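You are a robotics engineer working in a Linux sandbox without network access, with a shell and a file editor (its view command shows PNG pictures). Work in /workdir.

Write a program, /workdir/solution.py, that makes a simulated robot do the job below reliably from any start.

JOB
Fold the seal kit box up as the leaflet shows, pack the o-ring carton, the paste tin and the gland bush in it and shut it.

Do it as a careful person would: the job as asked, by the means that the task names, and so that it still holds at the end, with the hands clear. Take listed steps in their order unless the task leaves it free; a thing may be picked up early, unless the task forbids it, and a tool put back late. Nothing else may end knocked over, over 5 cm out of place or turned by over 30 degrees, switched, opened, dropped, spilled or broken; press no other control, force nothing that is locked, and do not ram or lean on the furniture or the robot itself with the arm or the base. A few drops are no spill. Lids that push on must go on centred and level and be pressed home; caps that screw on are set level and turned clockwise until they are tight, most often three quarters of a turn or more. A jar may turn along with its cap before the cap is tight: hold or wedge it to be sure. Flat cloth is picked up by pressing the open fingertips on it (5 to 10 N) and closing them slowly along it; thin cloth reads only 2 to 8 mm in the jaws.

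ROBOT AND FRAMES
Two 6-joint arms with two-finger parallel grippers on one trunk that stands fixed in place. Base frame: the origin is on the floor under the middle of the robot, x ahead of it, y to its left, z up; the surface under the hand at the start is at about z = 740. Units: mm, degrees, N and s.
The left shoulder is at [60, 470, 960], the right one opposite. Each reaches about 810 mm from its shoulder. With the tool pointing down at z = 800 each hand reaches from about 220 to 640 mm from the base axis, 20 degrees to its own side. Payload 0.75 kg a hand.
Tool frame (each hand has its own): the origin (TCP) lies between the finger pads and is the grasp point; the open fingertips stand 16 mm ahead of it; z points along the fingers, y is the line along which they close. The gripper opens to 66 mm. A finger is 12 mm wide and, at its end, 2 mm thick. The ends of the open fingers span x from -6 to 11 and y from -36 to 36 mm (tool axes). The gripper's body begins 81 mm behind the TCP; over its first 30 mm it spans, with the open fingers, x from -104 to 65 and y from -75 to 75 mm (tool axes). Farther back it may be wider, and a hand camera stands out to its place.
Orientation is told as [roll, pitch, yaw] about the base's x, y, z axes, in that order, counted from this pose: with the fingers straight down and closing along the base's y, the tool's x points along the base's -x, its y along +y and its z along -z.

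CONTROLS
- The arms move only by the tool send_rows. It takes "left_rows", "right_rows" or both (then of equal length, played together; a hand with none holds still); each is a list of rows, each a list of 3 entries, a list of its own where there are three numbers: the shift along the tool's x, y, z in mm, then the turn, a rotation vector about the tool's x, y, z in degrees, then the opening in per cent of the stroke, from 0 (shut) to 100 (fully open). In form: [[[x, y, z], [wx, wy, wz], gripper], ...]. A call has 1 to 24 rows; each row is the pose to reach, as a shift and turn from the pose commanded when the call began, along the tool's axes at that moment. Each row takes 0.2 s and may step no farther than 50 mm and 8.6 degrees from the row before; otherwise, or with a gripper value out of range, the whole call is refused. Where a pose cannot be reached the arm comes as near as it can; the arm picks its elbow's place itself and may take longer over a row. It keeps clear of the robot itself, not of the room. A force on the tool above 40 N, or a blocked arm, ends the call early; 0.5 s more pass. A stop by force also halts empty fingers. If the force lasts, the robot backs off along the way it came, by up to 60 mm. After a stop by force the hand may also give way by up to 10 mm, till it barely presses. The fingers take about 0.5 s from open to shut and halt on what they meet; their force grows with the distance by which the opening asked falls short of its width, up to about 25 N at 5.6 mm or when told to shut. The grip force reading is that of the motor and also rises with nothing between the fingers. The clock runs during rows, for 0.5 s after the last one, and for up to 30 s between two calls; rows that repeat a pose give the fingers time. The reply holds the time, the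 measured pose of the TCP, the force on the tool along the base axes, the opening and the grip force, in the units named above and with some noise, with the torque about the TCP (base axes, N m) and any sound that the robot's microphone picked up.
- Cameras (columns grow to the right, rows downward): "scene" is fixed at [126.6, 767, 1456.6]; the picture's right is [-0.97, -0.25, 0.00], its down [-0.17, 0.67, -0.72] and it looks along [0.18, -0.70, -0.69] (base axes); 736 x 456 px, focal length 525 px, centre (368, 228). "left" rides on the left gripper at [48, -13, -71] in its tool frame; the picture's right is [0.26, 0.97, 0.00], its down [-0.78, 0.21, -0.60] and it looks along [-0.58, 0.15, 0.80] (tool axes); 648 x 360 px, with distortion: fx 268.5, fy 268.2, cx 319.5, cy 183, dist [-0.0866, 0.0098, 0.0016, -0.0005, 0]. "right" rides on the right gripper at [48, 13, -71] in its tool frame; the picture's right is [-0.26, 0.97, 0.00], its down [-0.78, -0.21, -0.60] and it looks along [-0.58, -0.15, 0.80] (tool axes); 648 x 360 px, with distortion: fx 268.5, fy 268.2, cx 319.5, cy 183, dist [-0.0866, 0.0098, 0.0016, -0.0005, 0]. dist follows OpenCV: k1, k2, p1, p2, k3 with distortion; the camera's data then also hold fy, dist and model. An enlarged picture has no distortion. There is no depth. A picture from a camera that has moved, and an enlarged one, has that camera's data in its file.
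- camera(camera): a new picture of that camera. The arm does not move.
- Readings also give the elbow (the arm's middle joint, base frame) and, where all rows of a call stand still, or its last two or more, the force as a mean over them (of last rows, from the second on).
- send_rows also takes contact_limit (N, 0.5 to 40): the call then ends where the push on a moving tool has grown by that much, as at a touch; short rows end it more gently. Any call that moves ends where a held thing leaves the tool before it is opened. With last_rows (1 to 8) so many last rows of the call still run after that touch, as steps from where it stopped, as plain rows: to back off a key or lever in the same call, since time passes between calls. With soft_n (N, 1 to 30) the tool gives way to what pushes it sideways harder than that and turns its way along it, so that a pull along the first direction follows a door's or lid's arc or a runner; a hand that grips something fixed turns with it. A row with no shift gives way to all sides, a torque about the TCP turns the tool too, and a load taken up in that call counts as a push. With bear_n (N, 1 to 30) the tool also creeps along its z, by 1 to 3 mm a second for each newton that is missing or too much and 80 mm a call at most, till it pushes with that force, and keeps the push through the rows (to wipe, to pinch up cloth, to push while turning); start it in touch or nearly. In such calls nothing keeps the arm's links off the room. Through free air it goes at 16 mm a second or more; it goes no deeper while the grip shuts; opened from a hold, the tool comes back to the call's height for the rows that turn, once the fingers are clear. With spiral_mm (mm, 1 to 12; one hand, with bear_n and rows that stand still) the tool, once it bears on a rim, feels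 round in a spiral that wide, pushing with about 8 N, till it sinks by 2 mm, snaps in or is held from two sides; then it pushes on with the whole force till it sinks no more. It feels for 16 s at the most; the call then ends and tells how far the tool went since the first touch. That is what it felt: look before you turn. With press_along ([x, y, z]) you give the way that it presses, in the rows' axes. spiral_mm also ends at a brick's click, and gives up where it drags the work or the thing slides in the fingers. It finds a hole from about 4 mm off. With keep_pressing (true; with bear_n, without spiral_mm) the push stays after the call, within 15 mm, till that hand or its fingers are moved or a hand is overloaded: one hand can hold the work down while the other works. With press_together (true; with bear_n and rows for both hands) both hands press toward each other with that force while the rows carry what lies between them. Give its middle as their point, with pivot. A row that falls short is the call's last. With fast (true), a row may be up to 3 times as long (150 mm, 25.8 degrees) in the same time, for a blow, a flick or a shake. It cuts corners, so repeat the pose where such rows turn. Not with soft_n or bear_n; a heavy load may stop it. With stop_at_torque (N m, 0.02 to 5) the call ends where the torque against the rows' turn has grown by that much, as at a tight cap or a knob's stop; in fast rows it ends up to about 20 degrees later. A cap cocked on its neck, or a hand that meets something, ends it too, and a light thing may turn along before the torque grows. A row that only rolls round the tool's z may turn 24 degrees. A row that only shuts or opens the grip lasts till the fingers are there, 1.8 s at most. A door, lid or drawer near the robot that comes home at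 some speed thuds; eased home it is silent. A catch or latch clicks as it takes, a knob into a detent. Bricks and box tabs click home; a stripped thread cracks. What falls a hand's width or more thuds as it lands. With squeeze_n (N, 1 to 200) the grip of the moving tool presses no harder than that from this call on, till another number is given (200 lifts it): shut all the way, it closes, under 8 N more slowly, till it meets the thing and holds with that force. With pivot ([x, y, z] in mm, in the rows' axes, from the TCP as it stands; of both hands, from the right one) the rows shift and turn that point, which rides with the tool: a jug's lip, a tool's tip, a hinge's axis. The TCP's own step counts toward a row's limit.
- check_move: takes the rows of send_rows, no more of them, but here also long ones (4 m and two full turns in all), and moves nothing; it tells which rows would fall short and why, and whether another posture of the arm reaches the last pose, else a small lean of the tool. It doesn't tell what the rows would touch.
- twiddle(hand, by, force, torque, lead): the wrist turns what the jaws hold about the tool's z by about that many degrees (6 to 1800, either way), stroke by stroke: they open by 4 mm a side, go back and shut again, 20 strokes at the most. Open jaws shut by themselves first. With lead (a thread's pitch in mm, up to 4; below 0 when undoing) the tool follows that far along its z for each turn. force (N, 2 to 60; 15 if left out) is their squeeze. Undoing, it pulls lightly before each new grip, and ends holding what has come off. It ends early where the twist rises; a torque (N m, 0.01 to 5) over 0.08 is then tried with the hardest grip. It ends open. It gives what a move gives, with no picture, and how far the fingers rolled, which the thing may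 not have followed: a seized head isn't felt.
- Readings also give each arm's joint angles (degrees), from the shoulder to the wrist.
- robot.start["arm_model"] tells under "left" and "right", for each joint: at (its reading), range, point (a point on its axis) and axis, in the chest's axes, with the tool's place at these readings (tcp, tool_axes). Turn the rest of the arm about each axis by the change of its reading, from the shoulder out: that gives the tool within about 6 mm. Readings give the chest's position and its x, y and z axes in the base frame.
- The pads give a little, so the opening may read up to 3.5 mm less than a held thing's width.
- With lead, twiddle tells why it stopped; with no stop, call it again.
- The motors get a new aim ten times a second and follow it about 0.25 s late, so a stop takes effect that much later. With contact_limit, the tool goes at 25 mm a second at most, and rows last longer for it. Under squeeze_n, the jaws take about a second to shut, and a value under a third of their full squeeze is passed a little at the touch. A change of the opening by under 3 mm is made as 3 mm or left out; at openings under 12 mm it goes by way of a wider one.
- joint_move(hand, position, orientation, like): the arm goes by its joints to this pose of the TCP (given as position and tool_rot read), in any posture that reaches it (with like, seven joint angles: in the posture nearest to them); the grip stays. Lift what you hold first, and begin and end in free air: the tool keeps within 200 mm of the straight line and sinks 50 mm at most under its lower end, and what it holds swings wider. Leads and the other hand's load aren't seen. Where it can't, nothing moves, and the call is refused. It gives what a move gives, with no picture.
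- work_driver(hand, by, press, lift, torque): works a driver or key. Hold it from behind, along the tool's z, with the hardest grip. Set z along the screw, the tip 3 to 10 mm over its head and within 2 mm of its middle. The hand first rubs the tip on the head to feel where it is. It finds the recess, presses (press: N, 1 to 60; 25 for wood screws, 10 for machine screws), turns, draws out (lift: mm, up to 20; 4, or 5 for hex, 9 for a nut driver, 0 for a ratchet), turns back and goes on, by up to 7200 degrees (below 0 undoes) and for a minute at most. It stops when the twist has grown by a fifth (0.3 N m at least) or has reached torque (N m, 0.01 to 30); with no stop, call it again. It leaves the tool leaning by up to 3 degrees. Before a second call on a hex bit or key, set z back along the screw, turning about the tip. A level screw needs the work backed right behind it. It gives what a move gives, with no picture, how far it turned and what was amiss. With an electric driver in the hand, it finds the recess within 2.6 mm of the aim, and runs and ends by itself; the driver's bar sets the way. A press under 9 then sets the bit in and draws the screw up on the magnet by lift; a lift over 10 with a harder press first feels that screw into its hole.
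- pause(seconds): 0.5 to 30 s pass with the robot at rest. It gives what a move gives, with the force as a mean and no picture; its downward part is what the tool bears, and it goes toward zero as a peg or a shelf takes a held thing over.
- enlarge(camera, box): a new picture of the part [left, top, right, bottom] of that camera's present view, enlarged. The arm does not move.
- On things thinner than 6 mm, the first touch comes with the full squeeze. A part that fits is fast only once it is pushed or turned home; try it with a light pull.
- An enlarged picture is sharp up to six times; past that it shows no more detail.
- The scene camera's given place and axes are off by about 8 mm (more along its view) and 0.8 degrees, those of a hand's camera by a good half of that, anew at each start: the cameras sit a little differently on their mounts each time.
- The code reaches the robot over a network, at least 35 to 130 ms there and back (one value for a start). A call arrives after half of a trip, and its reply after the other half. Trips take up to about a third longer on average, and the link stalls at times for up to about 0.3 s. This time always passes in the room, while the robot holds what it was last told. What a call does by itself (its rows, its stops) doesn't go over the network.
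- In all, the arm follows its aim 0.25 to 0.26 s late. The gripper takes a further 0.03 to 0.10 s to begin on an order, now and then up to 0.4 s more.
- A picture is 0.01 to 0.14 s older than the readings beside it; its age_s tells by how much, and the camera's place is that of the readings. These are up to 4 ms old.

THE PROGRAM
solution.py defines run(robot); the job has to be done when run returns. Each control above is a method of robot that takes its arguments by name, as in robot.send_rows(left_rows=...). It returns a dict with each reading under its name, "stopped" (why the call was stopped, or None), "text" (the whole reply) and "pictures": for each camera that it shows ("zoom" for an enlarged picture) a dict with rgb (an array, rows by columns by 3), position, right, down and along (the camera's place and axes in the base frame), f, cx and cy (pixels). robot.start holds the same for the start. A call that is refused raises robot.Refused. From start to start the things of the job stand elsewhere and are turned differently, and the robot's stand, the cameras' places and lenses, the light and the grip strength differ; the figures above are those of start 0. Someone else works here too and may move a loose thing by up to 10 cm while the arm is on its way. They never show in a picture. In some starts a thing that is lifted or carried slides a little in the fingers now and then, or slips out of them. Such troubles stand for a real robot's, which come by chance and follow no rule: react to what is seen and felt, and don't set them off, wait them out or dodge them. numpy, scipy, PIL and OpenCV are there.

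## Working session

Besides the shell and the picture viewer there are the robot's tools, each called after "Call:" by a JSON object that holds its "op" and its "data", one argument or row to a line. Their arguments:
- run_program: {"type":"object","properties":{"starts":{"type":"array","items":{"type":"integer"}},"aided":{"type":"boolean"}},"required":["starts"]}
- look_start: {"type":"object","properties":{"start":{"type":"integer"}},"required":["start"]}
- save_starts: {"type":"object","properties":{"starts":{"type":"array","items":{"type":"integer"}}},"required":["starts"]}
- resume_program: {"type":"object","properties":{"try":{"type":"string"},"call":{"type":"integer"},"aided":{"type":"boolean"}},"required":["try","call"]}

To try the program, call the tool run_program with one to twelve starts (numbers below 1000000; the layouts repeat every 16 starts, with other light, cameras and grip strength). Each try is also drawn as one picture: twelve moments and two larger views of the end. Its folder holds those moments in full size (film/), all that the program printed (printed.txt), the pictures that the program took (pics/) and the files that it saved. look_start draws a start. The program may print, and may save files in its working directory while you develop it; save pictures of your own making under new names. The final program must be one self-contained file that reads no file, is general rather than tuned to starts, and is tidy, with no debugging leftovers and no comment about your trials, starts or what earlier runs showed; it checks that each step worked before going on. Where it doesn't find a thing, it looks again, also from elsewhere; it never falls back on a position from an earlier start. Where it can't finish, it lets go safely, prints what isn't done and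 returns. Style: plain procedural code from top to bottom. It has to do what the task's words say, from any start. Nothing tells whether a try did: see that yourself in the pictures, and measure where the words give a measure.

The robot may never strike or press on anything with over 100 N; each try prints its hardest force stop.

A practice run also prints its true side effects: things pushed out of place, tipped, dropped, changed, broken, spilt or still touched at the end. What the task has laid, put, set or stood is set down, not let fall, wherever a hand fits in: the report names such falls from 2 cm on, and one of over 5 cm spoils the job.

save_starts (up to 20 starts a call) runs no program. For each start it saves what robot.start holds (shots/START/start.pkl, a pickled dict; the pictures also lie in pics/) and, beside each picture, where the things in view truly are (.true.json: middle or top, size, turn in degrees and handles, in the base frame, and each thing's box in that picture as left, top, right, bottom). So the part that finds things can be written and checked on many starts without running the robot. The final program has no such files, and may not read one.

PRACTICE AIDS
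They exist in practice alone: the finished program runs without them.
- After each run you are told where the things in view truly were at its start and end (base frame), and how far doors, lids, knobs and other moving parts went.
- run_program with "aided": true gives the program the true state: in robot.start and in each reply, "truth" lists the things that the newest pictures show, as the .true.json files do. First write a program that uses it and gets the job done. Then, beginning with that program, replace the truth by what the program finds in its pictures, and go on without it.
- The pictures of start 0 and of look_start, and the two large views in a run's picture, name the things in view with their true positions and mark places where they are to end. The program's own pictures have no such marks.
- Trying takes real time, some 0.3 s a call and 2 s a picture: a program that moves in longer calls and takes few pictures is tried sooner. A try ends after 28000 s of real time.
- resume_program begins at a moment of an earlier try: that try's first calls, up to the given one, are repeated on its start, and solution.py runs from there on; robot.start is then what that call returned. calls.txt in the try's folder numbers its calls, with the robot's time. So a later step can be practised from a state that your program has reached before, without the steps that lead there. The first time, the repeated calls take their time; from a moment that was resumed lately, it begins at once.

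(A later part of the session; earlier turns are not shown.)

```bash
cd /workdir; cat dev/b_room.py dev/c_box.py dev/e_hold.py
```

```text
# ---------------------------------------------------------------- keeping clear

def block(lo, hi, T=np.eye(4), spacing=30.0):
    """A cuboid: the inverse of its pose, its half sizes and points along its edges."""
    lo, hi = np.minimum(lo, hi).astype(float), np.maximum(lo, hi).astype(float)
    ticks = [np.linspace(a, b, int(np.ceil((b - a) / spacing)) + 1) for a, b in zip(lo, hi)]
    grid = np.stack(np.meshgrid(*ticks), -1).reshape(-1, 3)
    edge = ((grid == lo) | (grid == hi)).sum(1) >= 2
    return inv(T @ pose((lo + hi) / 2))[None], (hi - lo)[None] / 2, tf(T, grid[edge])


def join(*shapes):
    return tuple(np.concatenate(part) for part in zip(*shapes))


def moved(T, shape):
    return shape[0] @ inv(T), shape[1], tf(T, shape[2])


def distance(points, shape):
    """Least distance of the points from the shape; below zero if one lies inside."""
    d = np.abs(points @ shape[0][:, :3, :3].transpose(0, 2, 1) + shape[0][:, None, :3, 3]) - shape[1][:, None]
    deepest = np.maximum(np.maximum(d[..., 0], d[..., 1]), d[..., 2]).min()
    d = np.maximum(d, 0)
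    return deepest if deepest < 0 else np.sqrt(np.einsum("ijk,ijk->ij", d, d).min())


def gap(a, b):
    return min(distance(a[2], b), distance(b[2], a))


PALM = join(block([-20, -77, -100], [28, 77, -73]), block([-33, -33, -135], [33, 33, -100]),
            block([-107, -27, -141], [-33, 27, -103]), block([28, -25, -92], [70, 25, -70]),
            block([-42, -42, -240], [42, 42, -135], spacing=55))
FINGER = join(block([-24, 0, -73], [32, 27, -40]), block([-13, 0, -40], [22, 20, -15]),
              block([-5, 0, -15], [14, 11, 3]), block([-1, 0, 3], [10, 5, 16]))
FOREARM = block([30, -38, -38], [300, 38, 38], spacing=45)
PLATFORM = block([-300, -700, 700], [170, 700, 833], spacing=2000)
UNSEEN_FIXTURES = [(block([0, -300, 0], [300, 600, 330], pose([450, 0, TABLE], ry(20)), 2000), 25),
                   (block([330, -700, TABLE], [650, -180, 900], spacing=2000), 25),
                   (block([0, -700, 700], [900, 700, 780], spacing=2000), 25)]


def fingers(width):
    return moved(pose([0, width / 2, 0]), FINGER), moved(pose([9, -width / 2, 0], rz(180)), FINGER)


def hand_shape(width):
    return join(PALM, *fingers(width))


def arm_shape(h, q, hand):
    T, points, axes = chain(h, q)
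    along = unit(points[3] - points[2])
    forearm = pose(points[2], np.column_stack([along, axes[2], np.cross(along, axes[2])]))
    return join(moved(T, hand), moved(forearm, FOREARM))


def other_arm(h):
    o = OTHER[h]
    return arm_shape(o, S[o]["aim"], hand_shape(S[o]["width"]))


def joint_room(h, q):
    """Degrees left to the nearest end of a joint, to a straight wrist or to a straight elbow."""
    q = q - S[h]["offset"]
    return min((q - LIMITS[:, 0]).min(), (LIMITS[:, 1] - q).min(), q[4] - 10, q[2] - 18)


def room(h, q, hand, things=(), spare=0):
    """Millimetres by which an arm keeps clear of the robot, the furniture and other things, beyond a margin."""
    arm = arm_shape(h, q, hand)
    as_read = tf(fk(h, q - S[h]["offset"]), hand[2])
    least = min(distance(as_read, PLATFORM) - 8, distance(arm[2], PLATFORM) - 5, *(gap(arm, s) - m for s, m in S["fixtures"]))
    return min(least - spare, arm[2][:len(PALM[2]), 2].min() - TABLE - 10, *(gap(arm, s) - m for s, m in things))


def postures(h, poses, width, things=(), spare=None):
    """Joint angles for a run of poses; None if one is out of reach or not clear."""
    qs, spare = [ik(h, T) for T in poses], S["spare"] if spare is None else spare
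    if any(q is None or joint_room(h, q) < 3 + spare for q in qs) or any(np.abs(a - b).max() > 120 for a, b in zip(qs, qs[1:])):
        return None
    hand = hand_shape(width)
    return qs if all(room(h, q, hand, things, spare) >= 0 for q in qs) else None


def route(h, goal, hand, things):
    """Postures by which the arm gets to the goal without touching anything."""
    start = S[h]["aim"]
    ends = [min(0.0, room(h, q, hand, things)) - 1.5 for q in (start, goal)]

    def free(a, b):
        n = int(np.abs((b - a) * [8, 8, 7, 3, 4, 2]).max() / 14) + 2
        least = min(ends[0] if a is start else 0, ends[1] if b is goal else 0)
        order = sorted(np.arange(1, n) / n, key=lambda s: (s * 4) % 1)
        return all(room(h, a + (b - a) * s, hand, things) >= least for s in order)

    def ways_out(q):
        T = fk(h, q)
        toward = unit(np.r_[[60, -470 * SIDE[h]] - T[:2, 3], 0])
        shifts = [d * v for d in (35, 70, 120, 180) for v in ([0, 0, 1.0], -T[:3, 2], [0, 0, 1] + 0.6 * toward) @ np.eye(3)]
        found = [ik(h, pose(shift) @ T) for shift in shifts]
        return [w for w in found if w is not None and joint_room(h, w) > 2 and room(h, w, hand, things) >= 0]

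    if free(start, goal):
        return [goal]
    outs = [start] + [w for w in ways_out(start) if free(start, w)]
    ins = [goal] + [w for w in ways_out(goal) if free(w, goal)]
    for _, a, b in sorted(((i + j, a, b) for i, a in enumerate(outs) for j, b in enumerate(ins)), key=lambda t: t[0])[1:]:
        if free(a, b):
            return [w for w in (a, b) if w is not start and w is not goal] + [goal]
    rng = np.random.default_rng(0)
    for _ in range(150):
        a, b = outs[rng.integers(len(outs))], ins[rng.integers(len(ins))]
        via = (a + b) / 2 + [0, -15, -15, 0, 0, 0] + rng.normal(0, [15, 15, 20, 20, 20, 30])
        if joint_room(h, via) > 2 and room(h, via, hand, things) >= 0 and free(a, via) and free(via, b):
            return [w for w in (a, via, b) if w is not start and w is not goal] + [goal]
    raise Failed(f"the {h} hand finds no free way")


def go(h, goal, grip=None, things=None):
    """Move an arm through free air to a posture."""
    grip = S[h]["grip"] if grip is None else grip
    things = surroundings(h) if things is None else things
    way = route(h, goal, hand_shape(max(S[h]["width"], grip * 0.66)), things)
    S[h]["trim"] = NONE
    if not play({h: swing(h, way, grip) + [(goal, grip, NONE)] * 2}):
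        raise Failed(f"the {h} hand met something on its way")
    catch_up(h)


# ---------------------------------------------------------------- the box
# Its frame: the middle of the floor's under side; x (u) away from the robot, y (v) toward the lid.

def both_halves(half):
    return half + [(-u, v) for u, v in half[::-1]]


def make_panels():
    """For each panel: the panel that it hangs on, a point and the axis of its crease, and its outline."""
    panels = {"floor": (None, (0, 0), (1, 0), both_halves([(86.5, -81.5), (86.5, 81.6)])),
              "front": ("floor", (0, -81.5), (-1, 0), both_halves([(88.4, -132.5), (88.4, -85), (86.5, -81.5)])),
              "top": ("front", (0, -132.5), (-1, 0), both_halves([(83.8, -139.4), (84, -132.5)])),
              "inner": ("top", (0, -139.4), (-1, 0), both_halves([(29.5, -190.6), (33, -193.7), (63, -193.7), (66, -190.6), (80.2, -190.6), (83.8, -139.4)])),
              "back": ("floor", (0, 81.6), (1, 0), both_halves([(86.3, 81.6), (86.3, 132.4)])),
              "lid": ("back", (0, 132.4), (1, 0), both_halves([(82.3, 132.4), (82.3, 286)])),
              "flap": ("lid", (0, 286), (1, 0), both_halves([(76.9, 286), (65.4, 328.8)]))}
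    for name, s in (("far", 1), ("near", -1)):
        for key, parent, point, axis, outline in (
                (name, "floor", (86.5 * s, 0), (0, -s), [(86.5, -79.5), (137.5, -79.5), (137.5, 79.5), (86.5, 79.5)]),
                (name + " front ear", name, (0, -78.3), (-1, 0), [(89.7, -140), (125.2, -140), (135.6, -119.5), (135.6, -78.3), (89.7, -78.3)]),
                (name + " back ear", name, (0, 78.3), (1, 0), [(89.7, 78.3), (135.5, 78.3), (135.5, 116.5), (125.2, 136.6), (89.7, 136.6)]),
                (name + " wing", "lid", (81.6 * s, 0), (0, -s),
                 [(81.6, 139.4), (91, 141), (98.6, 146.2), (107, 155), (115, 168), (124.6, 186.4), (124.6, 262.2), (81.6, 280)])):
            panels[key] = (parent, point, axis, [(s * u, v) for u, v in outline[::s]])
    return panels


PANELS = make_panels()
STRIP = ("front", "top", "inner")
FRONT_EARS = ("far front ear", "near front ear")
LOCKED = (*STRIP, *FRONT_EARS, "far", "near")       # the panels that the rolled front wall holds square
CARD = 3.0
ITEMS = {"o-ring carton": (70, 50, 20), "paste tin": (47, 47, 19), "gland bush": (42, 42, 20)}
SLABS = {k: block([*np.min(p[3], 0), 0], [*np.max(p[3], 0), CARD]) for k, p in PANELS.items()}


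def panel_poses(box, angles):
    poses = {None: box}
    for key, (parent, point, axis, _) in PANELS.items():
        R, p = rv(np.r_[axis, 0] * angles.get(key, 0.0)), np.r_[point, CARD / 2]
        poses[key] = poses[parent] @ pose(p - R @ p, R)
    return poses


def box_shape(without=(), standing=False):
    """The box as it stands now; with standing, only the panels that rise from the table."""
    poses = panel_poses(S["box"], S["angles"])
    slabs = [moved(poses[k], SLABS[k]) for k in PANELS if not k.startswith(tuple(without))]
    slabs = [s for s in slabs if not standing or s[2][:, 2].max() > TABLE + 12]
    return [join(*slabs)] if slabs else []


def rocked(box, angle):
    """Pose of the floor after it has been turned up about the back wall's crease."""
    return box @ inv(panel_poses(np.eye(4), {"back": angle})["back"])


def floor_tilt():
    return np.degrees(np.arctan2(-S["box"][2, 1], S["box"][2, 2]))


def footing():
    """Where the floor lies, or would lie if the tray were let down."""
    return rocked(S["box"], -floor_tilt())


def is_rolled(angles):
    """Whether the front wall stands with its inner wall rolled over the ears."""
    return angles["front"] > 80 and angles["top"] + angles["inner"] > 165


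def in_tray(T):
    return (np.abs(tf(inv(S["box"]), T[:3, 3])[:2]) < 80).all() and is_rolled(S["angles"])


def shift_box(box):
    """Take the box, with what lies in it, to be at another pose."""
    S["items"] = {name: box @ inv(S["box"]) @ T if in_tray(T) else T for name, T in S["items"].items()}
    S["box"] = box


def item_shape(name):
    x, y, z = np.array(ITEMS[name]) / [2, 2, 1]
    if x != y:
        return block([-x, -y, 0], [x, y, z], spacing=12)
    return join(*(block([-0.93 * x, -0.39 * y, 0], [0.93 * x, 0.39 * y, z], pose(NONE, rz(a))) for a in (0, 45, 90, 135)))


ITEM_SHAPES = {name: item_shape(name) for name in ITEMS}


def item_shapes(without=None, loose=False):
    """The things to pack; with loose, only those outside the tray."""
    shapes = [moved(T, ITEM_SHAPES[name]) for name, T in S["items"].items() if name != without and not (loose and in_tray(T))]
    return [join(*shapes)] if shapes else []


def surroundings(h):
    """All that a hand has to keep clear of on its way, with a margin for each."""
    return [(other_arm(h), 20)] + [(s, 10) for s in box_shape() + item_shapes()]


def neighbours(without=()):
    """All that a hand has to keep clear of while it works on some panels."""
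    return [(s, 2) for s in box_shape(without, True)] + [(s, 4) for s in item_shapes()]


# ---------------------------------------------------------------- fingertips

TIP = np.array([4.5, 0, 17.0])
PARKED = {"left": np.array([20, -12, 100, 0, 92, 20.0]), "right": np.array([20, -12, 100, 0, 92, 20.0])}


def tip_at(point, R):
    return pose(point - R @ TIP, R)


def raised(T, by):
    return pose(UP * by) @ T


def homeward(h, point):
    """Bearing from a point to a hand's shoulder."""
    return np.degrees(np.arctan2(-470 * SIDE[h] - point[1], 60 - point[0]))


def swept(h, qs, width):
    hand = hand_shape(width)
    return [(arm_shape(h, q, hand), 12) for q in qs]


def plan_holder(h, spots, things):
    """Postures above and on the card, for holding it down on the table with both fingertips."""
    things = [(s, 3) for s in box_shape(standing=True) + item_shapes()] + things
    for tilt in (20, 30, 38):
        for spot in spots:
            point = tf(S["box"], [*spot, CARD + 1.3 + 5 * sin(tilt)])
            for swing in (0, 25, -25, 50, -50):
                for roll in (0, 180):
                    T = tip_at(point, lean(homeward(h, point) + swing, tilt, roll))
                    qs = postures(h, [T, T @ pose([0, 0, -35])], 40, things)
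                    if qs:
                        return qs[::-1]
    return None


def hold_down(h, qs, force=22.0):
    go(h, qs[0], 40 / 0.66)
    settle(h)
    rows = through(h, [fk(h, qs[1])], step=8)
    play({h: rows + [(qs[1], S[h]["grip"], -UP * f) for f in np.linspace(3, force, 4)]})


def lift_off(h):
    T = aimed(h)
    play({h: [(S[h]["aim"], S[h]["grip"], S[h]["push"] * k) for k in (0.6, 0.2)] + through(h, [T @ pose([0, 0, -35])])})


def park(h):
    """Take a hand out of the other one's way."""
    if np.abs(S[h]["aim"] - PARKED[h]).max() > 1:
        go(h, PARKED[h])
```

```bash
cd /workdir; cat dev/f_fold.py dev/g_ears.py dev/k_job.py
```

```text
# ---------------------------------------------------------------- folding a flap with one hand

# For each flap: its width, and places along its crease where the fingers can take it.
FLAPS = {"far": (51, (10, 35, -15, 60, -40, -62)), "near": (51, (10, 35, -15, 60, -40, -62)),
         "far wing": (43, (222, 202, 246)), "near wing": (43, (222, 202, 246)),
         "flap": (42.8, (0, 25, -25, 48, -48)), "inner": (51.2, (0, -18, 18, -73, 73))}
KEEPS = 0.6         # share of its deepest fold that a crease keeps after it has been held there
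SKIN = 2.3          # height over a surface at which a fingertip's model point lies when the finger touches


def crease_frame(key, spot):
    """On the table under a crease; x points along the flat flap, z up."""
    parent, point, axis, _ = PANELS[key]
    base = panel_poses(S["box"], S["angles"])["lid"] if parent == "lid" else S["box"]
    return base @ pose([*(point + np.abs(axis) * spot), 0], rz(np.degrees(np.arctan2(axis[0], -axis[1]))))


def jaw(K, point, tilt, hold, finger, width, depth=0.0):
    """Pose astride a crease, tilted inward, with the outer (1) or inner (-1) pad at a point, depth over its tip."""
    side, cant = hold
    R = ry(-tilt) @ rx(cant) @ lean(0, 0, 90 * side)
    low = 4.5 + 4.5 * np.clip(cant / 12, -1, 1) * -side
    return K @ pose(point - R @ [low, finger * side * width / 2, 16 - depth], R)


def pad_push(T, force, hold, finger, width):
    """The push of one fingertip, as a force and a torque between the two."""
    return np.r_[force, np.cross(T[:3, :3] @ [0, finger * hold[0] * width / 2, 0], force) / 1000]


def choose_hold(key, poses, width, suits=lambda h, K, qs: True):
    """The first hand, place and way of holding with which all the poses are in reach and clear."""
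    yielding = (key, *FRONT_EARS) if key == "inner" else (key,)
    things = neighbours(yielding)
    for cant in (0, 14, -14, 26, -26):
        for h in HANDS:
            for spot in FLAPS[key][1]:
                K = crease_frame(key, spot)
                for hold in ((1, cant), (-1, cant)):
                    qs = postures(h, poses(K, hold), width, things)
                    if qs and suits(h, K, qs):
                        return h, K, hold, qs
    return None


def on_bench(h, K, qs):
    """Whether the card can be pressed down at a place."""
    return K[0, 3] > 235 + S["spare"] and K[1, 3] < S["left end"] - 10 - S["spare"]


def plan_stroke(key):
    width = FLAPS[key][0] + 10.5

    def poses(K, hold):
        return [jaw(K, [-3.5, 0, z], t, (hold[0], hold[1] * max(t, 0) / 45), -1, width)
                for z, t in ((32, -3), (5, -3), (5, 9), (5, 21), (5, 33), (5, 45), (36, 45))]

    def can_press(h, K, qs):
        sent = fk(h, qs[1] + strain(h, qs[1], -18 * UP) - S[h]["offset"])
        return on_bench(h, K, qs) and distance(tf(sent, PALM[2]), PLATFORM) > 6 + S["spare"]
    return choose_hold(key, poses, width, can_press)


def edge_stroke(key, slant):
    """Lift a flat flap: one fingertip holds the card down at the crease, the other takes the edge up by friction.

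    Tells whether the edge stayed on the finger to the end, and the hand's slant for a next try."""
    h, K, hold, qs = with_room(lambda: plan_stroke(key))
    span = FLAPS[key][0] + 3.5
    wide, loose = span + 7, span - 16

    def row(tilt, width, opening, force, z=CARD + SKIN):
        inside = np.interp(tilt, [10, 25], [3.5, 0.5])
        T = jaw(K, [-inside, 0, z], tilt, (hold[0], hold[1] * max(tilt, 0) / 45), -1, width)
        return ik(h, T), opening / 0.66, pad_push(T, np.array([0, 0, -force]), hold, -1, width)

    park(OTHER[h])
    go(h, qs[0], wide / 0.66)
    play({h: [row(slant, wide, wide, 0, z) for z in (22, 13, 13)]})
    settle(h)
    play({h: [row(slant, wide, wide, f, z) for f, z in ((0, 9), (2, 5.3), (8, 5.3), (18, 5.3))]})
    play({h: [row(slant, w, loose, 18) for w in np.linspace(wide, span, 5)] + [row(slant, span, loose, 18)] * 2}, squeeze_n=12)
    slid = span - S[h]["width"]
    skated = tf(inv(K) @ here(h), [4.5, hold[0] * S[h]["width"] / 2, 16])[0] < span - 12
    note("caught", S[h]["width"], "of", span, "slant", slant, "skated", skated, tr(), (inv(K) @ here(h))[:3, 3] - (inv(K) @ aimed(h))[:3, 3])
    if slid > 12:
        play({h: [row(slant, span, loose, f, z) for f, z in ((9, 5.3), (2, 5.3), (0, 9), (0, 20), (0, 32))]})
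        return False, slant + (-0.8 if skated else 1.0)
    play({h: [row(t, np.interp(t, [10, 25], [span, span - 6]), loose, np.interp(t, [15, 35], [18, 10]))
              for t in np.linspace(slant, 45, 15)[1:]]}, squeeze_n=12)
    lifted, held = S[h]["width"] > loose + 3, max(S[h]["width"], span - 9)
    note(key, h, hold, "stroke: width", S[h]["width"], lifted, tr())
    play({h: [row(45, held + w, held + 9, 6) for w in (0, 2, 6, 9)] + [row(45, held + 9, held + 9, 0, z) for z in (9, 20, 36)]})
    return lifted, slant + 0.5 * (slid > 6)


def pinch_pose(K, key, hold, angle, tilt, depth, width):
    """Pose with the outer pad on the edge of a flap that stands at an angle."""
    return jaw(K, ry(-angle) @ [FLAPS[key][0], 0, -1.5] + [0, 0, 1.5], tilt, hold, 1, width, depth)


def plan_pinch(key, turn_to=None, suits=on_bench):
    """How to get the fingers round a flap's edge, and, if asked, to turn it over from there."""
    angle = S["angles"][key]
    tilt = max(-9.0, angle - 90) if angle > 30 or turn_to else -9.0
    depth = min(14.0, (FLAPS[key][0] * sin(angle) - 3.5) / cos(tilt) - 1)
    slack = 3 + depth * np.tan(np.radians(90 - angle + tilt))

    def poses(K, hold):
        T = pinch_pose(K, key, hold, angle, tilt, depth, slack)
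        turned = [pinch_pose(K, key, hold, a, a - 90, depth, 3) for a in np.linspace(85, turn_to or 85, 5)]
        return [T @ pose([0, 0, -30]), T] + (turned if turn_to else [])
    found = choose_hold(key, poses, slack + 16, suits)
    return found and (*found, tilt, depth, slack)


def pinch(key, plan):
    """Take a flap by its faces; as the fingers shut, it comes upright between them."""
    h, K, hold, qs, tilt, depth, slack = plan
    angle, T = S["angles"][key], fk(h, qs[1])
    park(OTHER[h])
    go(h, qs[0], (slack + 16) / 0.66)
    play({h: through(h, [T @ pose([0, 0, -depth - 6])], step=8)})
    settle(h)
    play({h: through(h, [T], step=6)})
    rows = [(qs[1], max(0, slack - 4) / 0.66, NONE)] * 2
    for a in np.arange(angle + 7, 90 + tilt + 7, 7):
        a = min(a, 90 + tilt)
        width = 3 + depth * np.tan(np.radians(90 - a + tilt))
        T = pose([0, 0, 1.5]) @ pinch_pose(K, key, hold, a, tilt, depth, width)
        rows.append((ik(h, T), max(0, width - 10) / 0.66, NONE))
    play({h: rows + [(rows[-1][0], 0, NONE)] * 3}, squeeze_n=200)
    note(key, "pinch: width", S[h]["width"], "depth", round(depth), tr())
    return h, K, hold, 90 + tilt, depth


def let_go(h, opening=30.0, back=35.0):
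    T = aimed(h)
    play({h: [(S[h]["aim"], opening / 0.66, NONE)] * 4 + through(h, [T @ pose([0, 0, -back])], opening / 0.66)})


def overfold(key, peak):
    """Turn a flap over in the fingers, press it on down till its crease sets, and ease it back."""
    start_crease(key)
    h, K, hold, angle, depth = pinch(key, with_room(lambda: plan_pinch(key, 133)))
    thin = min(S[h]["width"], 2.2)

    def turn(a, b):
        poses = [pose([0, 0, 1]) @ pinch_pose(K, key, hold, c, c - 90, depth, 3) for c in np.linspace(a, b, 10)[1:]]
        return [(ik(h, T), 0, NONE) for T in poses]

    def press(a, force):
        tilt = np.interp(a, [133, 147, 165], [43, 39, 33])
        point = ry(-a) @ [FLAPS[key][0] - depth, 0, -1.5] + [0, 0, 1.5]
        return ik(h, jaw(K, point, tilt, hold, 1, 3 + depth * sin(a - 90 - tilt))), 0, -UP * force

    def short_at(force):
        play({h: [press(peak, force)] * 2}, squeeze_n=10)
        along = (inv(K) @ here(h))[:3, 2]
        short = peak - 90 - np.degrees(np.arctan2(along[0], -along[2]) + np.arctan2(S[h]["width"] - thin + 0.5, depth))
        note("pressed", round(force, 1), S[h]["width"], round(peak - short, 1), S[h]["force"], tr())
        return short

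    if 0.8 < S[h]["width"] < 9:
        play({h: turn(angle, 133) + [press(135, 4), press(136, 7)]})
        enough = next((f for f in (10, 13, 16, 19, 22, 25) if short_at(f) < 1.5), 25)
        force = min(18, 0.85 * enough)
        for seconds in (1, 2.5, 2.5, 2.5, 2.5, 2.5):
            take_readings(S["robot"].pause(seconds=seconds))
            force = np.clip(force + np.clip(short_at(force) / 2, -3, 1), 2, min(18, enough))
        for row in (press(142, force / 2), press(137, 1), turn(134, 133)[-1]):
            play({h: [row] * 2})
        play({h: turn(133, 93)}, squeeze_n=200)
        S["angles"].update({k: -13.0 for k in family(key)}, **{key: KEEPS * peak})
    let_go(h)


def start_crease(key):
    """Stroke a flat flap up till a finger can get under it."""
    slant = -2.8
    for _ in range(9):
        angle = sum(S["angles"][k] for k in (STRIP if key == "inner" else (key,)))
        if angle > 16.5:
            return
        lifted, slant = edge_stroke(key, slant)
        if not lifted and angle < 6 and key != "inner":
            slant = edge_stroke(key, slant)[1]
        look(key)
    raise Failed(f"the {key} panel does not come up")


def fold(key, bend, peak, least):
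    """Bend a panel far past its place, if need be more than once, till it stays there by itself."""
    for attempt in range(5):
        short = least - 1.5 * max(0, attempt - 1) - S["angles"][key]
        if short <= 0:
            return
        if attempt < 4:
            peak = min(160, peak + 5 * (short < 8))
            bend(key, peak)
            look(key)
    raise Failed(f"the {key} panel does not stay up")


# ---------------------------------------------------------------- moving the box to where the hands can work

def slides(target, count):
    """The moves, step by step, that take the box to a new place on the bench."""
    start = footing()
    return [blend(start, target, (i + 1) / count) @ inv(start) for i in range(count)]


def way_is_clear(target):
    """Whether the box can slide to a place without touching anything."""
    things = [(s, 14) for s in item_shapes(loose=True)] + S["fixtures"]
    whole = box_shape()[0]
    standing = whole[2][whole[2][:, 2] > TABLE + 12]

    def clear(M):
        return np.array([gap(moved(M, whole), s) - m for s, m in things] + [tf(M, whole[2])[:, 0].min() - 110, tf(M, standing)[:, 0].min(initial=999) - 185])
    moves, least = slides(target, 10), np.minimum(clear(np.eye(4)) - 1.5, 0)
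    return (clear(moves[-1]) >= 0).all() and all((clear(M) >= least).all() for M in moves[:-1])


def plan_drag(target):
    """A wall by which a hand can take the box to a new place; if none stands yet, a spot to press on."""
    def goes_along(h, q, width):
        T, moves = fk(h, q), slides(target, 4)
        return postures(h, [M @ T for M in moves] + [moves[-1] @ T @ pose([0, 0, -35])], width, [(s, 4) for s in item_shapes(loose=True)])

    walls = [k for k in (("far wing", "near wing") if floor_tilt() > 5 else ()) + ("far", "near") if 72 < S["angles"][k] < 105]
    for key in walls:
        plan = plan_pinch(key, None, lambda h, K, qs: goes_along(h, qs[1], 30))
        if plan:
            return key, plan
    for h in () if walls else HANDS:
        qs = plan_holder(h, [(0, 60), (-40, 60), (0, 20)], [])
        if qs and goes_along(h, qs[1], 40):
            return "floor", (h, qs)
    return None


def drag(target, key, plan):
    note("drag to", target[:2, 3], round(yaw_of(target)), "by", key, plan[0])
    h, (far, turn) = plan[0], apart(footing(), target)
    moves = slides(target, int(max(far / 10, turn / 3)) + 1)
    if key == "floor":
        park(OTHER[h])
        hold_down(*plan, 8)
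        play({h: through(h, [M @ aimed(h) for M in moves], push=-8 * UP)})
        shift_box(moves[-1] @ S["box"])
        lift_off(h)
    else:
        pinch(key, plan)
        if 0.8 < S[h]["width"] < 9:
            play({h: through(h, [M @ raised(aimed(h), 1) for M in moves])})
            shift_box(moves[-1] @ S["box"])
        let_go(h)
    look(key)


def find_place(plan, wish, most):
    """The place nearest to the wished one to which the box can be dragged and at which a step can be planned."""
    start, now, tries = S["box"], footing(), 0
    grid = np.stack(np.meshgrid(np.arange(-150, 151, 15), np.arange(-220, 221, 20), np.arange(-42, 43, 6)), -1).reshape(-1, 3)
    places = grid[np.linalg.norm(grid * [1, 1, 3], axis=1).argsort()] + wish
    for x, y, yaw in places[(np.abs(places - [370, 110, 5]) < [100, 170, 40]).all(1)]:
        target = pose([x, y, TABLE], rz(yaw))
        if tries < most and way_is_clear(target):
            tries, S["spare"] = tries + 1, 4
            shift_box(target @ inv(now) @ start)
            found = plan()
            shift_box(start)
            S["spare"] = 0
            found = found and plan_drag(target)
            if found:
                return target, *found
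    return None


def with_room(plan, near=None, tries=250):
    """The plan for a step; first the box is moved, if there is no such plan where it lies or a better place is wished."""
    wish = S.pop("wish", None)
    for _ in range(8):
        found, now = plan(), footing()
        if found and wish is None:
            return found
        place = find_place(plan, wish or near or [*now[:2, 3], yaw_of(now)], tries)
        if found and (not place or (np.array(apart(now, place[0])) < [25, 6]).all()):
            return found
        if place:
            drag(*place)
        elif not put_aside():
            break
        wish = None
    raise Failed("there is no place on the bench where the hands can do the next step")


# ---------------------------------------------------------------- folding a panel that stands free, with the box held

FLOOR_SPOTS = [(0, 30), (0, -30), (-30, 40), (30, 40), (-30, -40), (0, 60), (0, -55), (0, -110), (0, -165), (-35, -170), (35, -170), (0, 110), (0, 170)]


def panel_grip(point, bearing, side):
    """Tool pose in a panel's frame with the fingertips at a point of it, pointing along a bearing in its plane."""
    z = np.array([cos(bearing), sin(bearing), 0])
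    return tip_at(np.r_[point, CARD / 2], np.column_stack([np.cross(UP * side, z), UP * side, z]))


def grip_poses(key, grip, angles):
    return [panel_poses(S["box"], {**S["angles"], key: a})[key] @ grip for a in angles]


def plan_turn(key, peak, grips, holders):
    start = max(S["angles"][key], -20)
    things = [(s, 0) for s in box_shape((key,), True) + item_shapes()]
    for grip in grips:
        for h in HANDS:
            poses = grip_poses(key, grip, np.linspace(start, peak, 7))
            ends = [T @ pose([0, 0, d]) for T in grip_poses(key, grip, (start, peak * KEEPS)) for d in (-40, 0)]
            qs = postures(h, poses, 3, things)
            wide = qs and postures(h, ends, 24, things)
            holder = wide and holders(OTHER[h], swept(h, qs + wide, 24))
            if holder:
                return h, grip, holder
    return None


def turn_panel(h, key, grip, peak):
    """Take a panel by its faces, turn it far past its place, keep it there till the crease sets, and ease it back."""
    start = max(S["angles"][key], -20)
    T = grip_poses(key, grip, [start])[0]
    go(h, ik(h, T @ pose([0, 0, -40])), (24 + 1.3 * (start - S["angles"][key])) / 0.66)
    play({h: through(h, [T @ pose([0, 0, -22])], step=8)})
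    settle(h)
    play({h: through(h, [T], step=7) + [(ik(h, T), 0, NONE)] * 4}, squeeze_n=200)
    note(key, h, "pinched", S[h]["width"], tr())
    if 0.8 < S[h]["width"] < 7 and play({h: through(h, grip_poses(key, grip, np.linspace(start, peak, 24)[1:]), step=30)}):
        take_readings(S["robot"].pause(seconds=20))
        note("held", S[h]["width"], tr())
        play({h: through(h, grip_poses(key, grip, np.linspace(peak, peak * KEEPS, 10)[1:]), step=30)})
        S["angles"][key] = KEEPS * peak
    let_go(h, 24)


def fold_ear(key, peak):
    out, along = (1 if "far" in key else -1), (1 if "back" in key else -1)
    grips = [panel_grip((out * 123.5, along * 113), 90 + out * 90 + lean_by, side) for lean_by in (0, 15, -15) for side in (1, -1)]
    h, grip, holder = with_room(lambda: plan_turn(key, peak, grips, lambda o, things: plan_holder(o, FLOOR_SPOTS, things)))
    park(h)
    hold_down(OTHER[h], holder)
    turn_panel(h, key, grip, peak)
    lift_off(OTHER[h])


# ---------------------------------------------------------------- the job

def fold_sides():
    flat = [key for key in ("far", "near") if S["angles"][key] < 80]
    if len(flat) == 2 and not plan_stroke("far") and plan_stroke("near"):
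        flat.reverse()
    for i, key in enumerate(flat):
        S["wish"] = {"near": (395, 200, 3), "far": (370, 210, 5)}[key] if i else None
        fold(key, overfold, 149, 85)
        mark(key)


def fold_ears():
    S["wish"] = (370, 210, 5)
    for key in ("far back ear", "near back ear", *FRONT_EARS):
        fold(key, fold_ear, 148, 80)


def fold_front():
    silent = 0
    for _ in range(9):
        angles = S["angles"]
        silent += is_rolled(angles) and S["clicks"] < 2
        if is_rolled(angles) and (S["clicks"] >= 2 or silent > 2):
            press_ridge()
            if is_rolled(S["angles"]):
                return
        elif angles["top"] + angles["inner"] > 65 and angles["front"] > 20:
            mark("sprung")
            S["wish"] = (345, 60, 20)
            roll_again()
        elif angles["front"] < 35:
            start_crease("inner")
            mark("started")
            raise_front()
        else:
            mark("raised")
            S.update(wish=(345, 60, 20), clicks=0)
            roll_front()
    raise Failed("the double wall's tabs do not click home")


def fold_back():
    S["wish"] = (390, 70, 3)
    for _ in range(4):
        if floor_tilt() > 25:
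            return
        rock((96, 56))
    raise Failed("the back wall's crease does not set")


def fold_lid_flaps():
    for key, peak, least in (("far wing", 150, 83), ("near wing", 150, 83), ("flap", 138, 74)):
        fold(key, overfold, peak, least)
        mark(key)


def pack_all():
    for _ in range(3):
        if floor_tilt() > 5:
            rock((0,))
    if floor_tilt() > 5:
        raise Failed("the tray does not lie flat")
    for name in ITEMS:
        pack(name)
        mark(name)


def shut_box():
    for _ in range(4):
        shut_lid()
        if is_shut():
            return
        if S["angles"]["back"] + S["angles"]["lid"] > 173:
            look_at_lid(False)
    raise Failed("the lid does not stay shut")


STEPS = (("finding the box", find_blank), ("finding the things", find_things), ("folding the sides up", fold_sides),
         ("folding the ears in", fold_ears), ("rolling the front wall", fold_front), ("folding the back wall up", fold_back),
         ("folding the wings and the flap in", fold_lid_flaps), ("packing", pack_all), ("shutting the lid", shut_box))


def withdraw():
    """Let go of whatever the hands hold or press on, and take them away."""
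    for h in HANDS:
        try:
            if here(h)[2, 3] < TABLE + 170:
                let_go(h, min(66, S[h]["width"] + 20))
            park(h)
        except (Failed, S["robot"].Refused) as trouble:
            print(trouble)


def do_step(step):
    """Do a step, starting it anew from a fresh look if it goes wrong; tell what went wrong last, if it was not done."""
    for attempt in range(3):
        try:
            if attempt and step is not find_blank:
                look("floor")
            return step()
        except (Failed, S["robot"].Refused) as trouble:
            reason = str(trouble)
            note("TROUBLE", reason)
            S.update(wish=None, spare=0)
            withdraw()
    return reason


def run(robot):
    begin(robot)
    for i, (_, step) in enumerate(STEPS):
        reason = do_step(step)
        if reason:
            print(f"Stopped because {reason}. Not done: {', '.join(name for name, _ in STEPS[i:])}.")
            return
    withdraw()
    print("The box is folded, packed and shut.")
```

```bash
cd /workdir; cat dev/i_lid.py dev/z_dev.py; cat dev/x38.py dev/x41.py dev/mk.py
```

```text
# ---------------------------------------------------------------- the back wall and the lid

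def plan_rock(turns):
    """A hold on the double front wall with which the tray can be turned about the back wall's crease."""
    for cant in (0, 14, -14, 26, -26):
        for h in HANDS:
            for u in (0, -35, 35):
                for side in (1, -1):
                    T = across(np.array([u, -78, 26]), 0, (side, cant), 1, 0)
                    grasp = inv(S["box"]) @ T
                    things = [(s, 4) for s in item_shapes()]
                    ends = [rocked(S["box"], a) @ grasp @ pose([0, 0, -50]) for a in (0, turns[-1])]
                    way = np.concatenate([np.linspace(a, b, 6) for a, b in zip((0, *turns), turns)])
                    if postures(h, [rocked(S["box"], a) @ grasp for a in way], 10, things) and postures(h, ends, 34, things):
                        return h, grasp
    return None


def rock(tilts):
    """Take the tray by its double wall and turn it about the back wall's crease, which is kept down on the table.

    With two tilts, it is held at the first till the crease sets, and then eased back to the second."""
    turns = np.array(tilts) - floor_tilt()
    h, grasp = with_room(lambda: plan_rock(turns))
    start = S["box"]
    crease = tf(start, [0, 81.6, 0])

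    def rows(a, b, force):
        poses = [rocked(start, c) @ grasp for c in np.linspace(a, b, int(abs(b - a) / 4) + 2)]
        return [(ik(h, T), 0, np.r_[-UP * force, np.cross(crease - tf(T, TIP), -UP * force) / 1000]) for T in poses]

    park(OTHER[h])
    go(h, ik(h, start @ grasp @ pose([0, 0, -50])), 34 / 0.66)
    play({h: through(h, [start @ grasp @ pose([0, 0, -35])], step=8)})
    settle(h)
    play({h: through(h, [start @ grasp], step=7) + [(ik(h, start @ grasp), 0, NONE)] * 4}, squeeze_n=200)
    note("rock: width", S[h]["width"], tr())
    if 5 < S[h]["width"] < 14 and play({h: rows(0, turns[0], 3)}) and len(turns) > 1:
        take_readings(S["robot"].pause(seconds=20))
        note("held", S[h]["width"], tr())
        play({h: rows(*turns, 1)})
        S["angles"]["back"] = 40.0
    note("rocked", S[h]["width"], tr())
    let_go(h, 34, 50)
    flat, tipped = footing(), rocked(footing(), max(S["angles"]["back"], 20))
    S["box"], other = (tipped, flat) if tilts[-1] else (flat, tipped)
    look("back", (other, S["angles"]))


def on_lid(back, lid, out=3.0):
    """In the box's frame: a point off the lid's outer face, near its front."""
    return tf(panel_poses(np.eye(4), {"back": back, "lid": lid})["lid"], [0, 257, -out])


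def on_flap(lid, flap, out=4.5):
    """In the box's frame: a point off the flap's outer face, with the back wall upright."""
    return tf(panel_poses(np.eye(4), {"back": 90, "lid": lid, "flap": flap})["flap"], [0, 309, -out])


def plan_shut():
    """The left hand's way of pushing the lid over, and the right hand's hold on the front wall and way of tucking the flap."""
    back, lid, flap = (S["angles"][k] for k in ("back", "lid", "flap"))
    stages = [(back, lid, 30), (back, lid, 14), (max(back, 60), lid, 6), (88, lid + 6, 4), (90, max(lid, 30)), (90, 56),
              (90, 66), (90, 73), (90, 80), (90, 90)]
    tucks = [on_flap(56, min(flap, 90), 30), on_flap(56, min(flap, 90), 12), on_flap(56, 113), on_flap(66, 113), on_flap(73, 113), on_flap(78, 107)]
    things = [(s, 3) for s in item_shapes()]
    for tilt, other in ((0, 0), (12, 0), (-12, 0), (0, 12), (0, -12), (12, 12), (-12, -12), (22, 12), (-22, -12)):
        for side in (1, -1):
            poses = [S["box"] @ tip_at(on_lid(*stage), ry(-tilt) @ rx(-cant) @ lean(0, 0, 90 * side))
                     for stage, cant in zip(stages, (50, 50, 48, 42, 40, 38, 38, 38, 38, 25))]
            qs = postures("left", poses, 0, things)
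            for turned in (1, -1) if qs else ():
                T = jaw(S["box"], [0, -81, 54 + SKIN], other, (turned, 40), 1, 0)
                pushes = [tip_at(tf(S["box"], p), T[:3, :3]) for p in tucks]
                hold = postures("right", [raised(T, 25), T], 0, things + swept("left", qs[4:6], 0))
                if hold and all(postures("right", [P], 0, things + swept("left", [q], 0)) for P, q in zip(pushes, [qs[5]] * 2 + qs[5:])):
                    return poses, hold, pushes
    return None


def shut_lid():
    """The left hand pushes the lid over while the right one holds the front wall, and then tucks the flap in behind it."""
    poses, hold, pushes = with_room(plan_shut)
    h, o = "left", "right"
    park(h)
    go(o, hold[0], 0)
    play({o: through(o, [raised(fk(o, hold[1]), 7)], step=6)})
    settle(o)
    play({o: [(hold[1], 0, -UP * f) for f in (0, 0, 4, 8, 12, 12)]})
    show(o, "hold")
    go(h, ik(h, poses[0]), 0)
    settle(h)
    for i, T in enumerate(poses[1:6]):
        play({h: through(h, [T], step=8, push=-UP * np.interp(i, [2, 4], [0, 2]))})
        show(h, f"lid{i}", TIP)
    lift_off(o)
    play({o: through(o, pushes[:2], step=8)})
    show(o, "before", TIP)
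    play({o: through(o, pushes[2:3], step=4)})
    show(o, "tucked", TIP)
    for T, P in zip(poses[6:9], pushes[3:]):
        A, B = aimed(h), aimed(o)
        play({h: [(ik(h, blend(A, T, s)), 0, -2 * UP) for s in np.linspace(0, 1, 6)[1:]],
              o: [(ik(o, blend(B, P, s)), 0, NONE) for s in np.linspace(0, 1, 6)[1:]]})
        show(h, "down", TIP); show(o, "down", TIP)
    lift_off(o)
    show(h, "free", TIP)
    home = here(h)[2, 3] - aimed(h)[2, 3] < 6 and press_home(h, poses[-1])
    lift_off(h)
    show(h, "off", TIP)
    look_at_lid(home)


def press_home(h, T):
    """Press the lid down and keep it there till its creases set; tell whether it went home."""
    push = S["box"][:3, :3] @ [0, -0.15, -1]
    for force in (2, 5, 9, 14, 19, 24):
        moving = play({h: through(h, [T], step=5, push=force * push) + [(ik(h, T), 0, force * push)] * 2})
        show(h, f"home{force}", TIP)
        if not moving or here(h)[2, 3] - T[2, 3] > 12:
            return False
    take_readings(S["robot"].pause(seconds=20))
    show(h, "held", TIP)
    return here(h)[2, 3] - T[2, 3] < 4


def look_at_lid(home):
    """See whether the lid is down or has sprung open."""
    before = S["angles"]
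    guesses = [dict(before, back=88.5, lid=92.0, flap=87.0), dict(before, back=80.0, lid=70.0), before, dict(before, back=52.0, lid=45.0)]
    S["angles"] = guesses.pop(0 if home else -1)
    look("lid", *[(S["box"], angles) for angles in guesses])


def is_shut():
    """Whether the lid lies level on the tray, with nothing of what is packed to be seen."""
    angles, middle = S["angles"], S["box"][:2, 3]
    if angles["back"] < 80 or angles["back"] + angles["lid"] < 173 or min(angles[k] for k in family("lid")) < 60:
        return False
    views = survey("right", middle, 300) + survey("left", middle, 300)
    scores = [seek(name, views, np.r_[middle - 90, middle + 90])[1] for name in list(ITEMS)[:2] if views]
    note("shut?", scores, tr())
    return max(scores, default=0) < 0.2
import pickle, copy, base64, faulthandler, sys, os
np.set_printoptions(precision=1, suppress=True, linewidth=170)
_print = print
def note(*a):
    with open("notes.txt", "a") as f: _print(*a, file=f)
print = note
class Dev:
    """Wraps the robot: numbers the calls, keeps the replies, and saves checkpoints."""
    def __init__(s, robot, n0=0, limit=900):
        faulthandler.dump_traceback_later(limit, exit=True, file=sys.__stderr__)
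        s.r, s.n, s.start, s.Refused, s.last, s.marks, s.truth = robot, n0, robot.start, robot.Refused, robot.start, {}, {}
        s.note(robot.start); s.log = []
    def note(s, r):
        s.fresh = {t["name"].replace("seal kit box ", ""): t for t in r.get("truth", [])}; s.truth.update(s.fresh)
    def __getattr__(s, k):
        f = getattr(s.r, k)
        def g(**kw):
            r = f(**kw); s.n += 1; s.last = r; s.note(r)
            if k == "send_rows":
                for h in HANDS:
                    if h + "_rows" in kw: s.log.append(dict(n=s.n, h=h, told=S[h]["told"].copy(), rows=kw[h + "_rows"], T=read_pose(h, r), j=r[h + "_joint angles"], F=r[h + "_contact_force"], M=r[h + "_torque"], stopped=r["stopped"], aim=S[h]["aim"], drag=S[h]["drag"]))
            for line in r["text"].split("\n"):
                if any(w in line for w in ("sound", "click", "thud", "hear")): print("  SOUND", s.n, line)
            return r
        return g
def mark(name):
    d = S["robot"]; d.marks[name] = (d.n, copy.deepcopy({k: v for k, v in S.items() if k != "robot"}))
    pickle.dump(d.marks, open("marks.pkl", "wb")); pickle.dump(d.log, open("log.pkl", "wb")); print("MARK", name, "call", d.n, "t", d.last.get("t"))
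def restore(robot, limit=900):
    n, st = pickle.loads(base64.b64decode(STATE)); S.update(st); S["robot"] = Dev(robot, n, limit)
    for h in HANDS: S[h].setdefault("trim", NONE); S[h].setdefault("unsure", False)
SHORT = {"left side": "near", "right side": "far", "left front ear": "nearF", "right front ear": "farF", "left back ear": "nearB", "right back ear": "farB", "front wall": "front", "wall top": "top", "inner wall": "inner", "back wall": "back", "lid": "lid", "lid flap": "flap", "left lid wing": "nearW", "right lid wing": "farW"}
def tr():
    f = S["robot"].fresh; b = f.get("seal kit box")
    return " ".join(f"{SHORT[k]}={t['now']:.1f}" for k, t in sorted(f.items()) if k in SHORT and abs(t["now"]) > 0.5) + (f" box {b['centre']} {b['yaw']} t{b['tilt']}" if b else "")
def true_box():
    b = S["robot"].truth["seal kit box"]; return pose([b["centre"][0], b["centre"][1], TABLE], rz(b["yaw"]))
def show(h, tag="", tip=(4.5, 0, 16)):
    B = inv(S["box"]); a, m = tf(B @ aimed(h), tip), tf(B @ here(h), tip)
    print(f"#{S['robot'].n}", tag, h[0], "at", m, "err", m - a, "F", B[:3, :3] @ S[h]["force"], "w", S[h]["width"], "|", tr())
def snap(size=300): pass
def snap2(size=300):
    sc = S["robot"].start["pictures"].get("scene") or S["scene"]
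    d = tf(S["box"], [0, 30, 40]) - sc["position"]; z = d @ sc["along"]
    x, y = sc["f"] * (d @ sc["right"]) / z + sc["cx"], sc["f"] * (d @ sc["down"]) / z + sc["cy"]
    w = size * sc["f"] / z; hh = w * 0.62
    x, y = np.clip(x, w, 736 - w), np.clip(y, hh, 456 - hh)
    S["robot"].enlarge(camera="scene", box=[int(x - w), int(y - hh), int(x + w), int(y + hh)]); print("  snap", S["robot"].n, tr())
LONG = {"left side": "near", "right side": "far", "left front ear": "near front ear", "right front ear": "far front ear", "left back ear": "near back ear", "right back ear": "far back ear", "front wall": "front", "wall top": "top", "inner wall": "inner", "back wall": "back", "lid": "lid", "lid flap": "flap", "left lid wing": "near wing", "right lid wing": "far wing"}
def true_state(t, angles):
    """Box pose and angles from a truth dict, in the calibrated frame."""
    angles = dict(angles, **{n: t[k]["now"] for k, n in LONG.items() if k in t})
    P = panel_poses(np.eye(4), angles); a, b = [], []
    for k, n in LONG.items():
        if k in t and "ear" not in n and "wing" not in n: a.append(tf(P[n], [*PANELS[n][1], 1.5])); b.append(t[k]["pivot"])
    if "seal kit box" in t: a.append([0, 0, 1.5]); b.append(t["seal kit box"]["centre"])
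    if len(a) < 2: return None, angles
    a, b = np.array(a), np.array(b)
    tilt = t["seal kit box"]["tilt"] if "seal kit box" in t else floor_tilt()
    R = np.eye(4) if tilt < 4 else rocked(np.eye(4), tilt)
    a = tf(R, a)[:, :2]; b = b[:, :2]; A, B = a - a.mean(0), b - b.mean(0)
    yaw = np.degrees(np.arctan2((A[:, 0] * B[:, 1] - A[:, 1] * B[:, 0]).sum(), (A * B).sum()))
    return S.get("M", np.eye(4)) @ pose([*(b.mean(0) - rz(yaw)[:2, :2] @ a.mean(0)), 740], rz(yaw)) @ R, angles
def tie():
    b = S["robot"].truth["seal kit box"]; S["M"] = S["box"] @ inv(pose([*b["centre"][:2], 740], rz(b["yaw"])))
def where(): return f"box {S['box'][:3, 3]} {yaw_of(S['box']):.1f} tilt {floor_tilt():.1f}"
def note_truth(key):
    t = S.pop("seen", {}); S["looks"] = S.get("looks", 0) + 1
    line = f"look {S['looks']} {key} call {S['robot'].n} t {S['robot'].last.get('t')} clear {S['clearness']:.2f} {where()} " + " ".join(f"{SHORT[k]}={S['angles'][n]:.0f}" for k, n in LONG.items() if abs(S["angles"][n]) > 1.5)
    box, angles = true_state(t, S["angles"]) if t else (None, None)
    if box is not None:
        d = inv(rocked(box, -np.degrees(np.arctan2(-box[2, 1], box[2, 2])))) @ footing()
        line += f" || OFF {d[0, 3]:.1f} {d[1, 3]:.1f} {yaw_of(d):.1f} " + " ".join(f"{SHORT[k]}:{S['angles'][n]:.0f}/{angles[n]:.0f}" for k, n in LONG.items() if abs(S["angles"][n] - angles[n]) > 3)
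    pickle.dump(dict(box=box, angles=angles, truth=t, key=key, est=(S["box"], S["angles"]), n=S["robot"].n), open(f"look_{S['looks']:03d}.pkl", "wb"))
    note(line); S["robot"].marks[f"look{S['looks']}"] = (S["robot"].n, copy.deepcopy({k: v for k, v in S.items() if k != "robot"}))
_look = look
def look(key, *others):
    S["seen"] = {}; S["tag"] = (S.get("looks", 0) + 1, key); S["guesses"] = copy.deepcopy([(S["box"], S["angles"]), *others])
    try: _look(key, *others)
    finally: S["tag"] = None

_take_picture = take_picture
def take_picture(h, *a):
    v = _take_picture(h, *a); d = S["robot"]; S.setdefault("seen", {}).update(d.fresh)
    rec = {k: x for k, x in v.items() if k not in ("rgb", "free")}
    rec.update(png=cv2.imencode(".png", v["rgb"])[1], width=S[h]["width"], n=d.n, truth=d.fresh, tag=S.get("tag"), state={k: copy.deepcopy(S[k]) for k in ("box", "angles", "items", "left", "right", "M", "guesses") if k in S})
    pickle.dump(rec, open(f"view_{d.n:04d}.pkl", "wb"))
    return v
def steps(first, last=99):
    import traceback
    try:
        for _, step in STEPS[first:last]:
            reason = do_step(step)
            if reason: note("END", reason); _print("NOT DONE", step.__name__, reason); mark("end"); return
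            if step is find_blank and S["robot"].truth: tie()
            mark(step.__name__)
        withdraw(); _print("DONE")
    except Exception: note("END", traceback.format_exc()[-900:]); _print("CRASH"); mark("end")
def run(robot):
    begin(Dev(robot, 0, 3000)); steps(0)
def run(robot):
    restore(robot, 3000); S["clicks"] = 0; steps(4)
"""mk.py exp.py [run_dir mark]: builds solution.py from the parts, with an optional saved state; mk.py final: without dev lines."""
import sys, glob, pickle, base64, re
src = "".join(open(f).read() for f in sorted(glob.glob("/workdir/dev/[a-y]_*.py")))
if sys.argv[1] == "final":
    src = "".join(l for l in src.splitlines(True) if not re.match(r"\s*(note|note_truth|show|mark)\(", l))
else:
    src += open("/workdir/dev/z_dev.py").read()
    if len(sys.argv) > 2:
        m = pickle.load(open(glob.glob(f"/workdir/runs/{sys.argv[2]}*/marks.pkl")[0], "rb"))[sys.argv[3]]
        src += f"STATE = {base64.b64encode(pickle.dumps(m))!r}\n"; print("resume call", m[0])
    src += open(sys.argv[1]).read()
compile(src, "solution.py", "exec")
open("/workdir/solution.py", "w").write(src)
```

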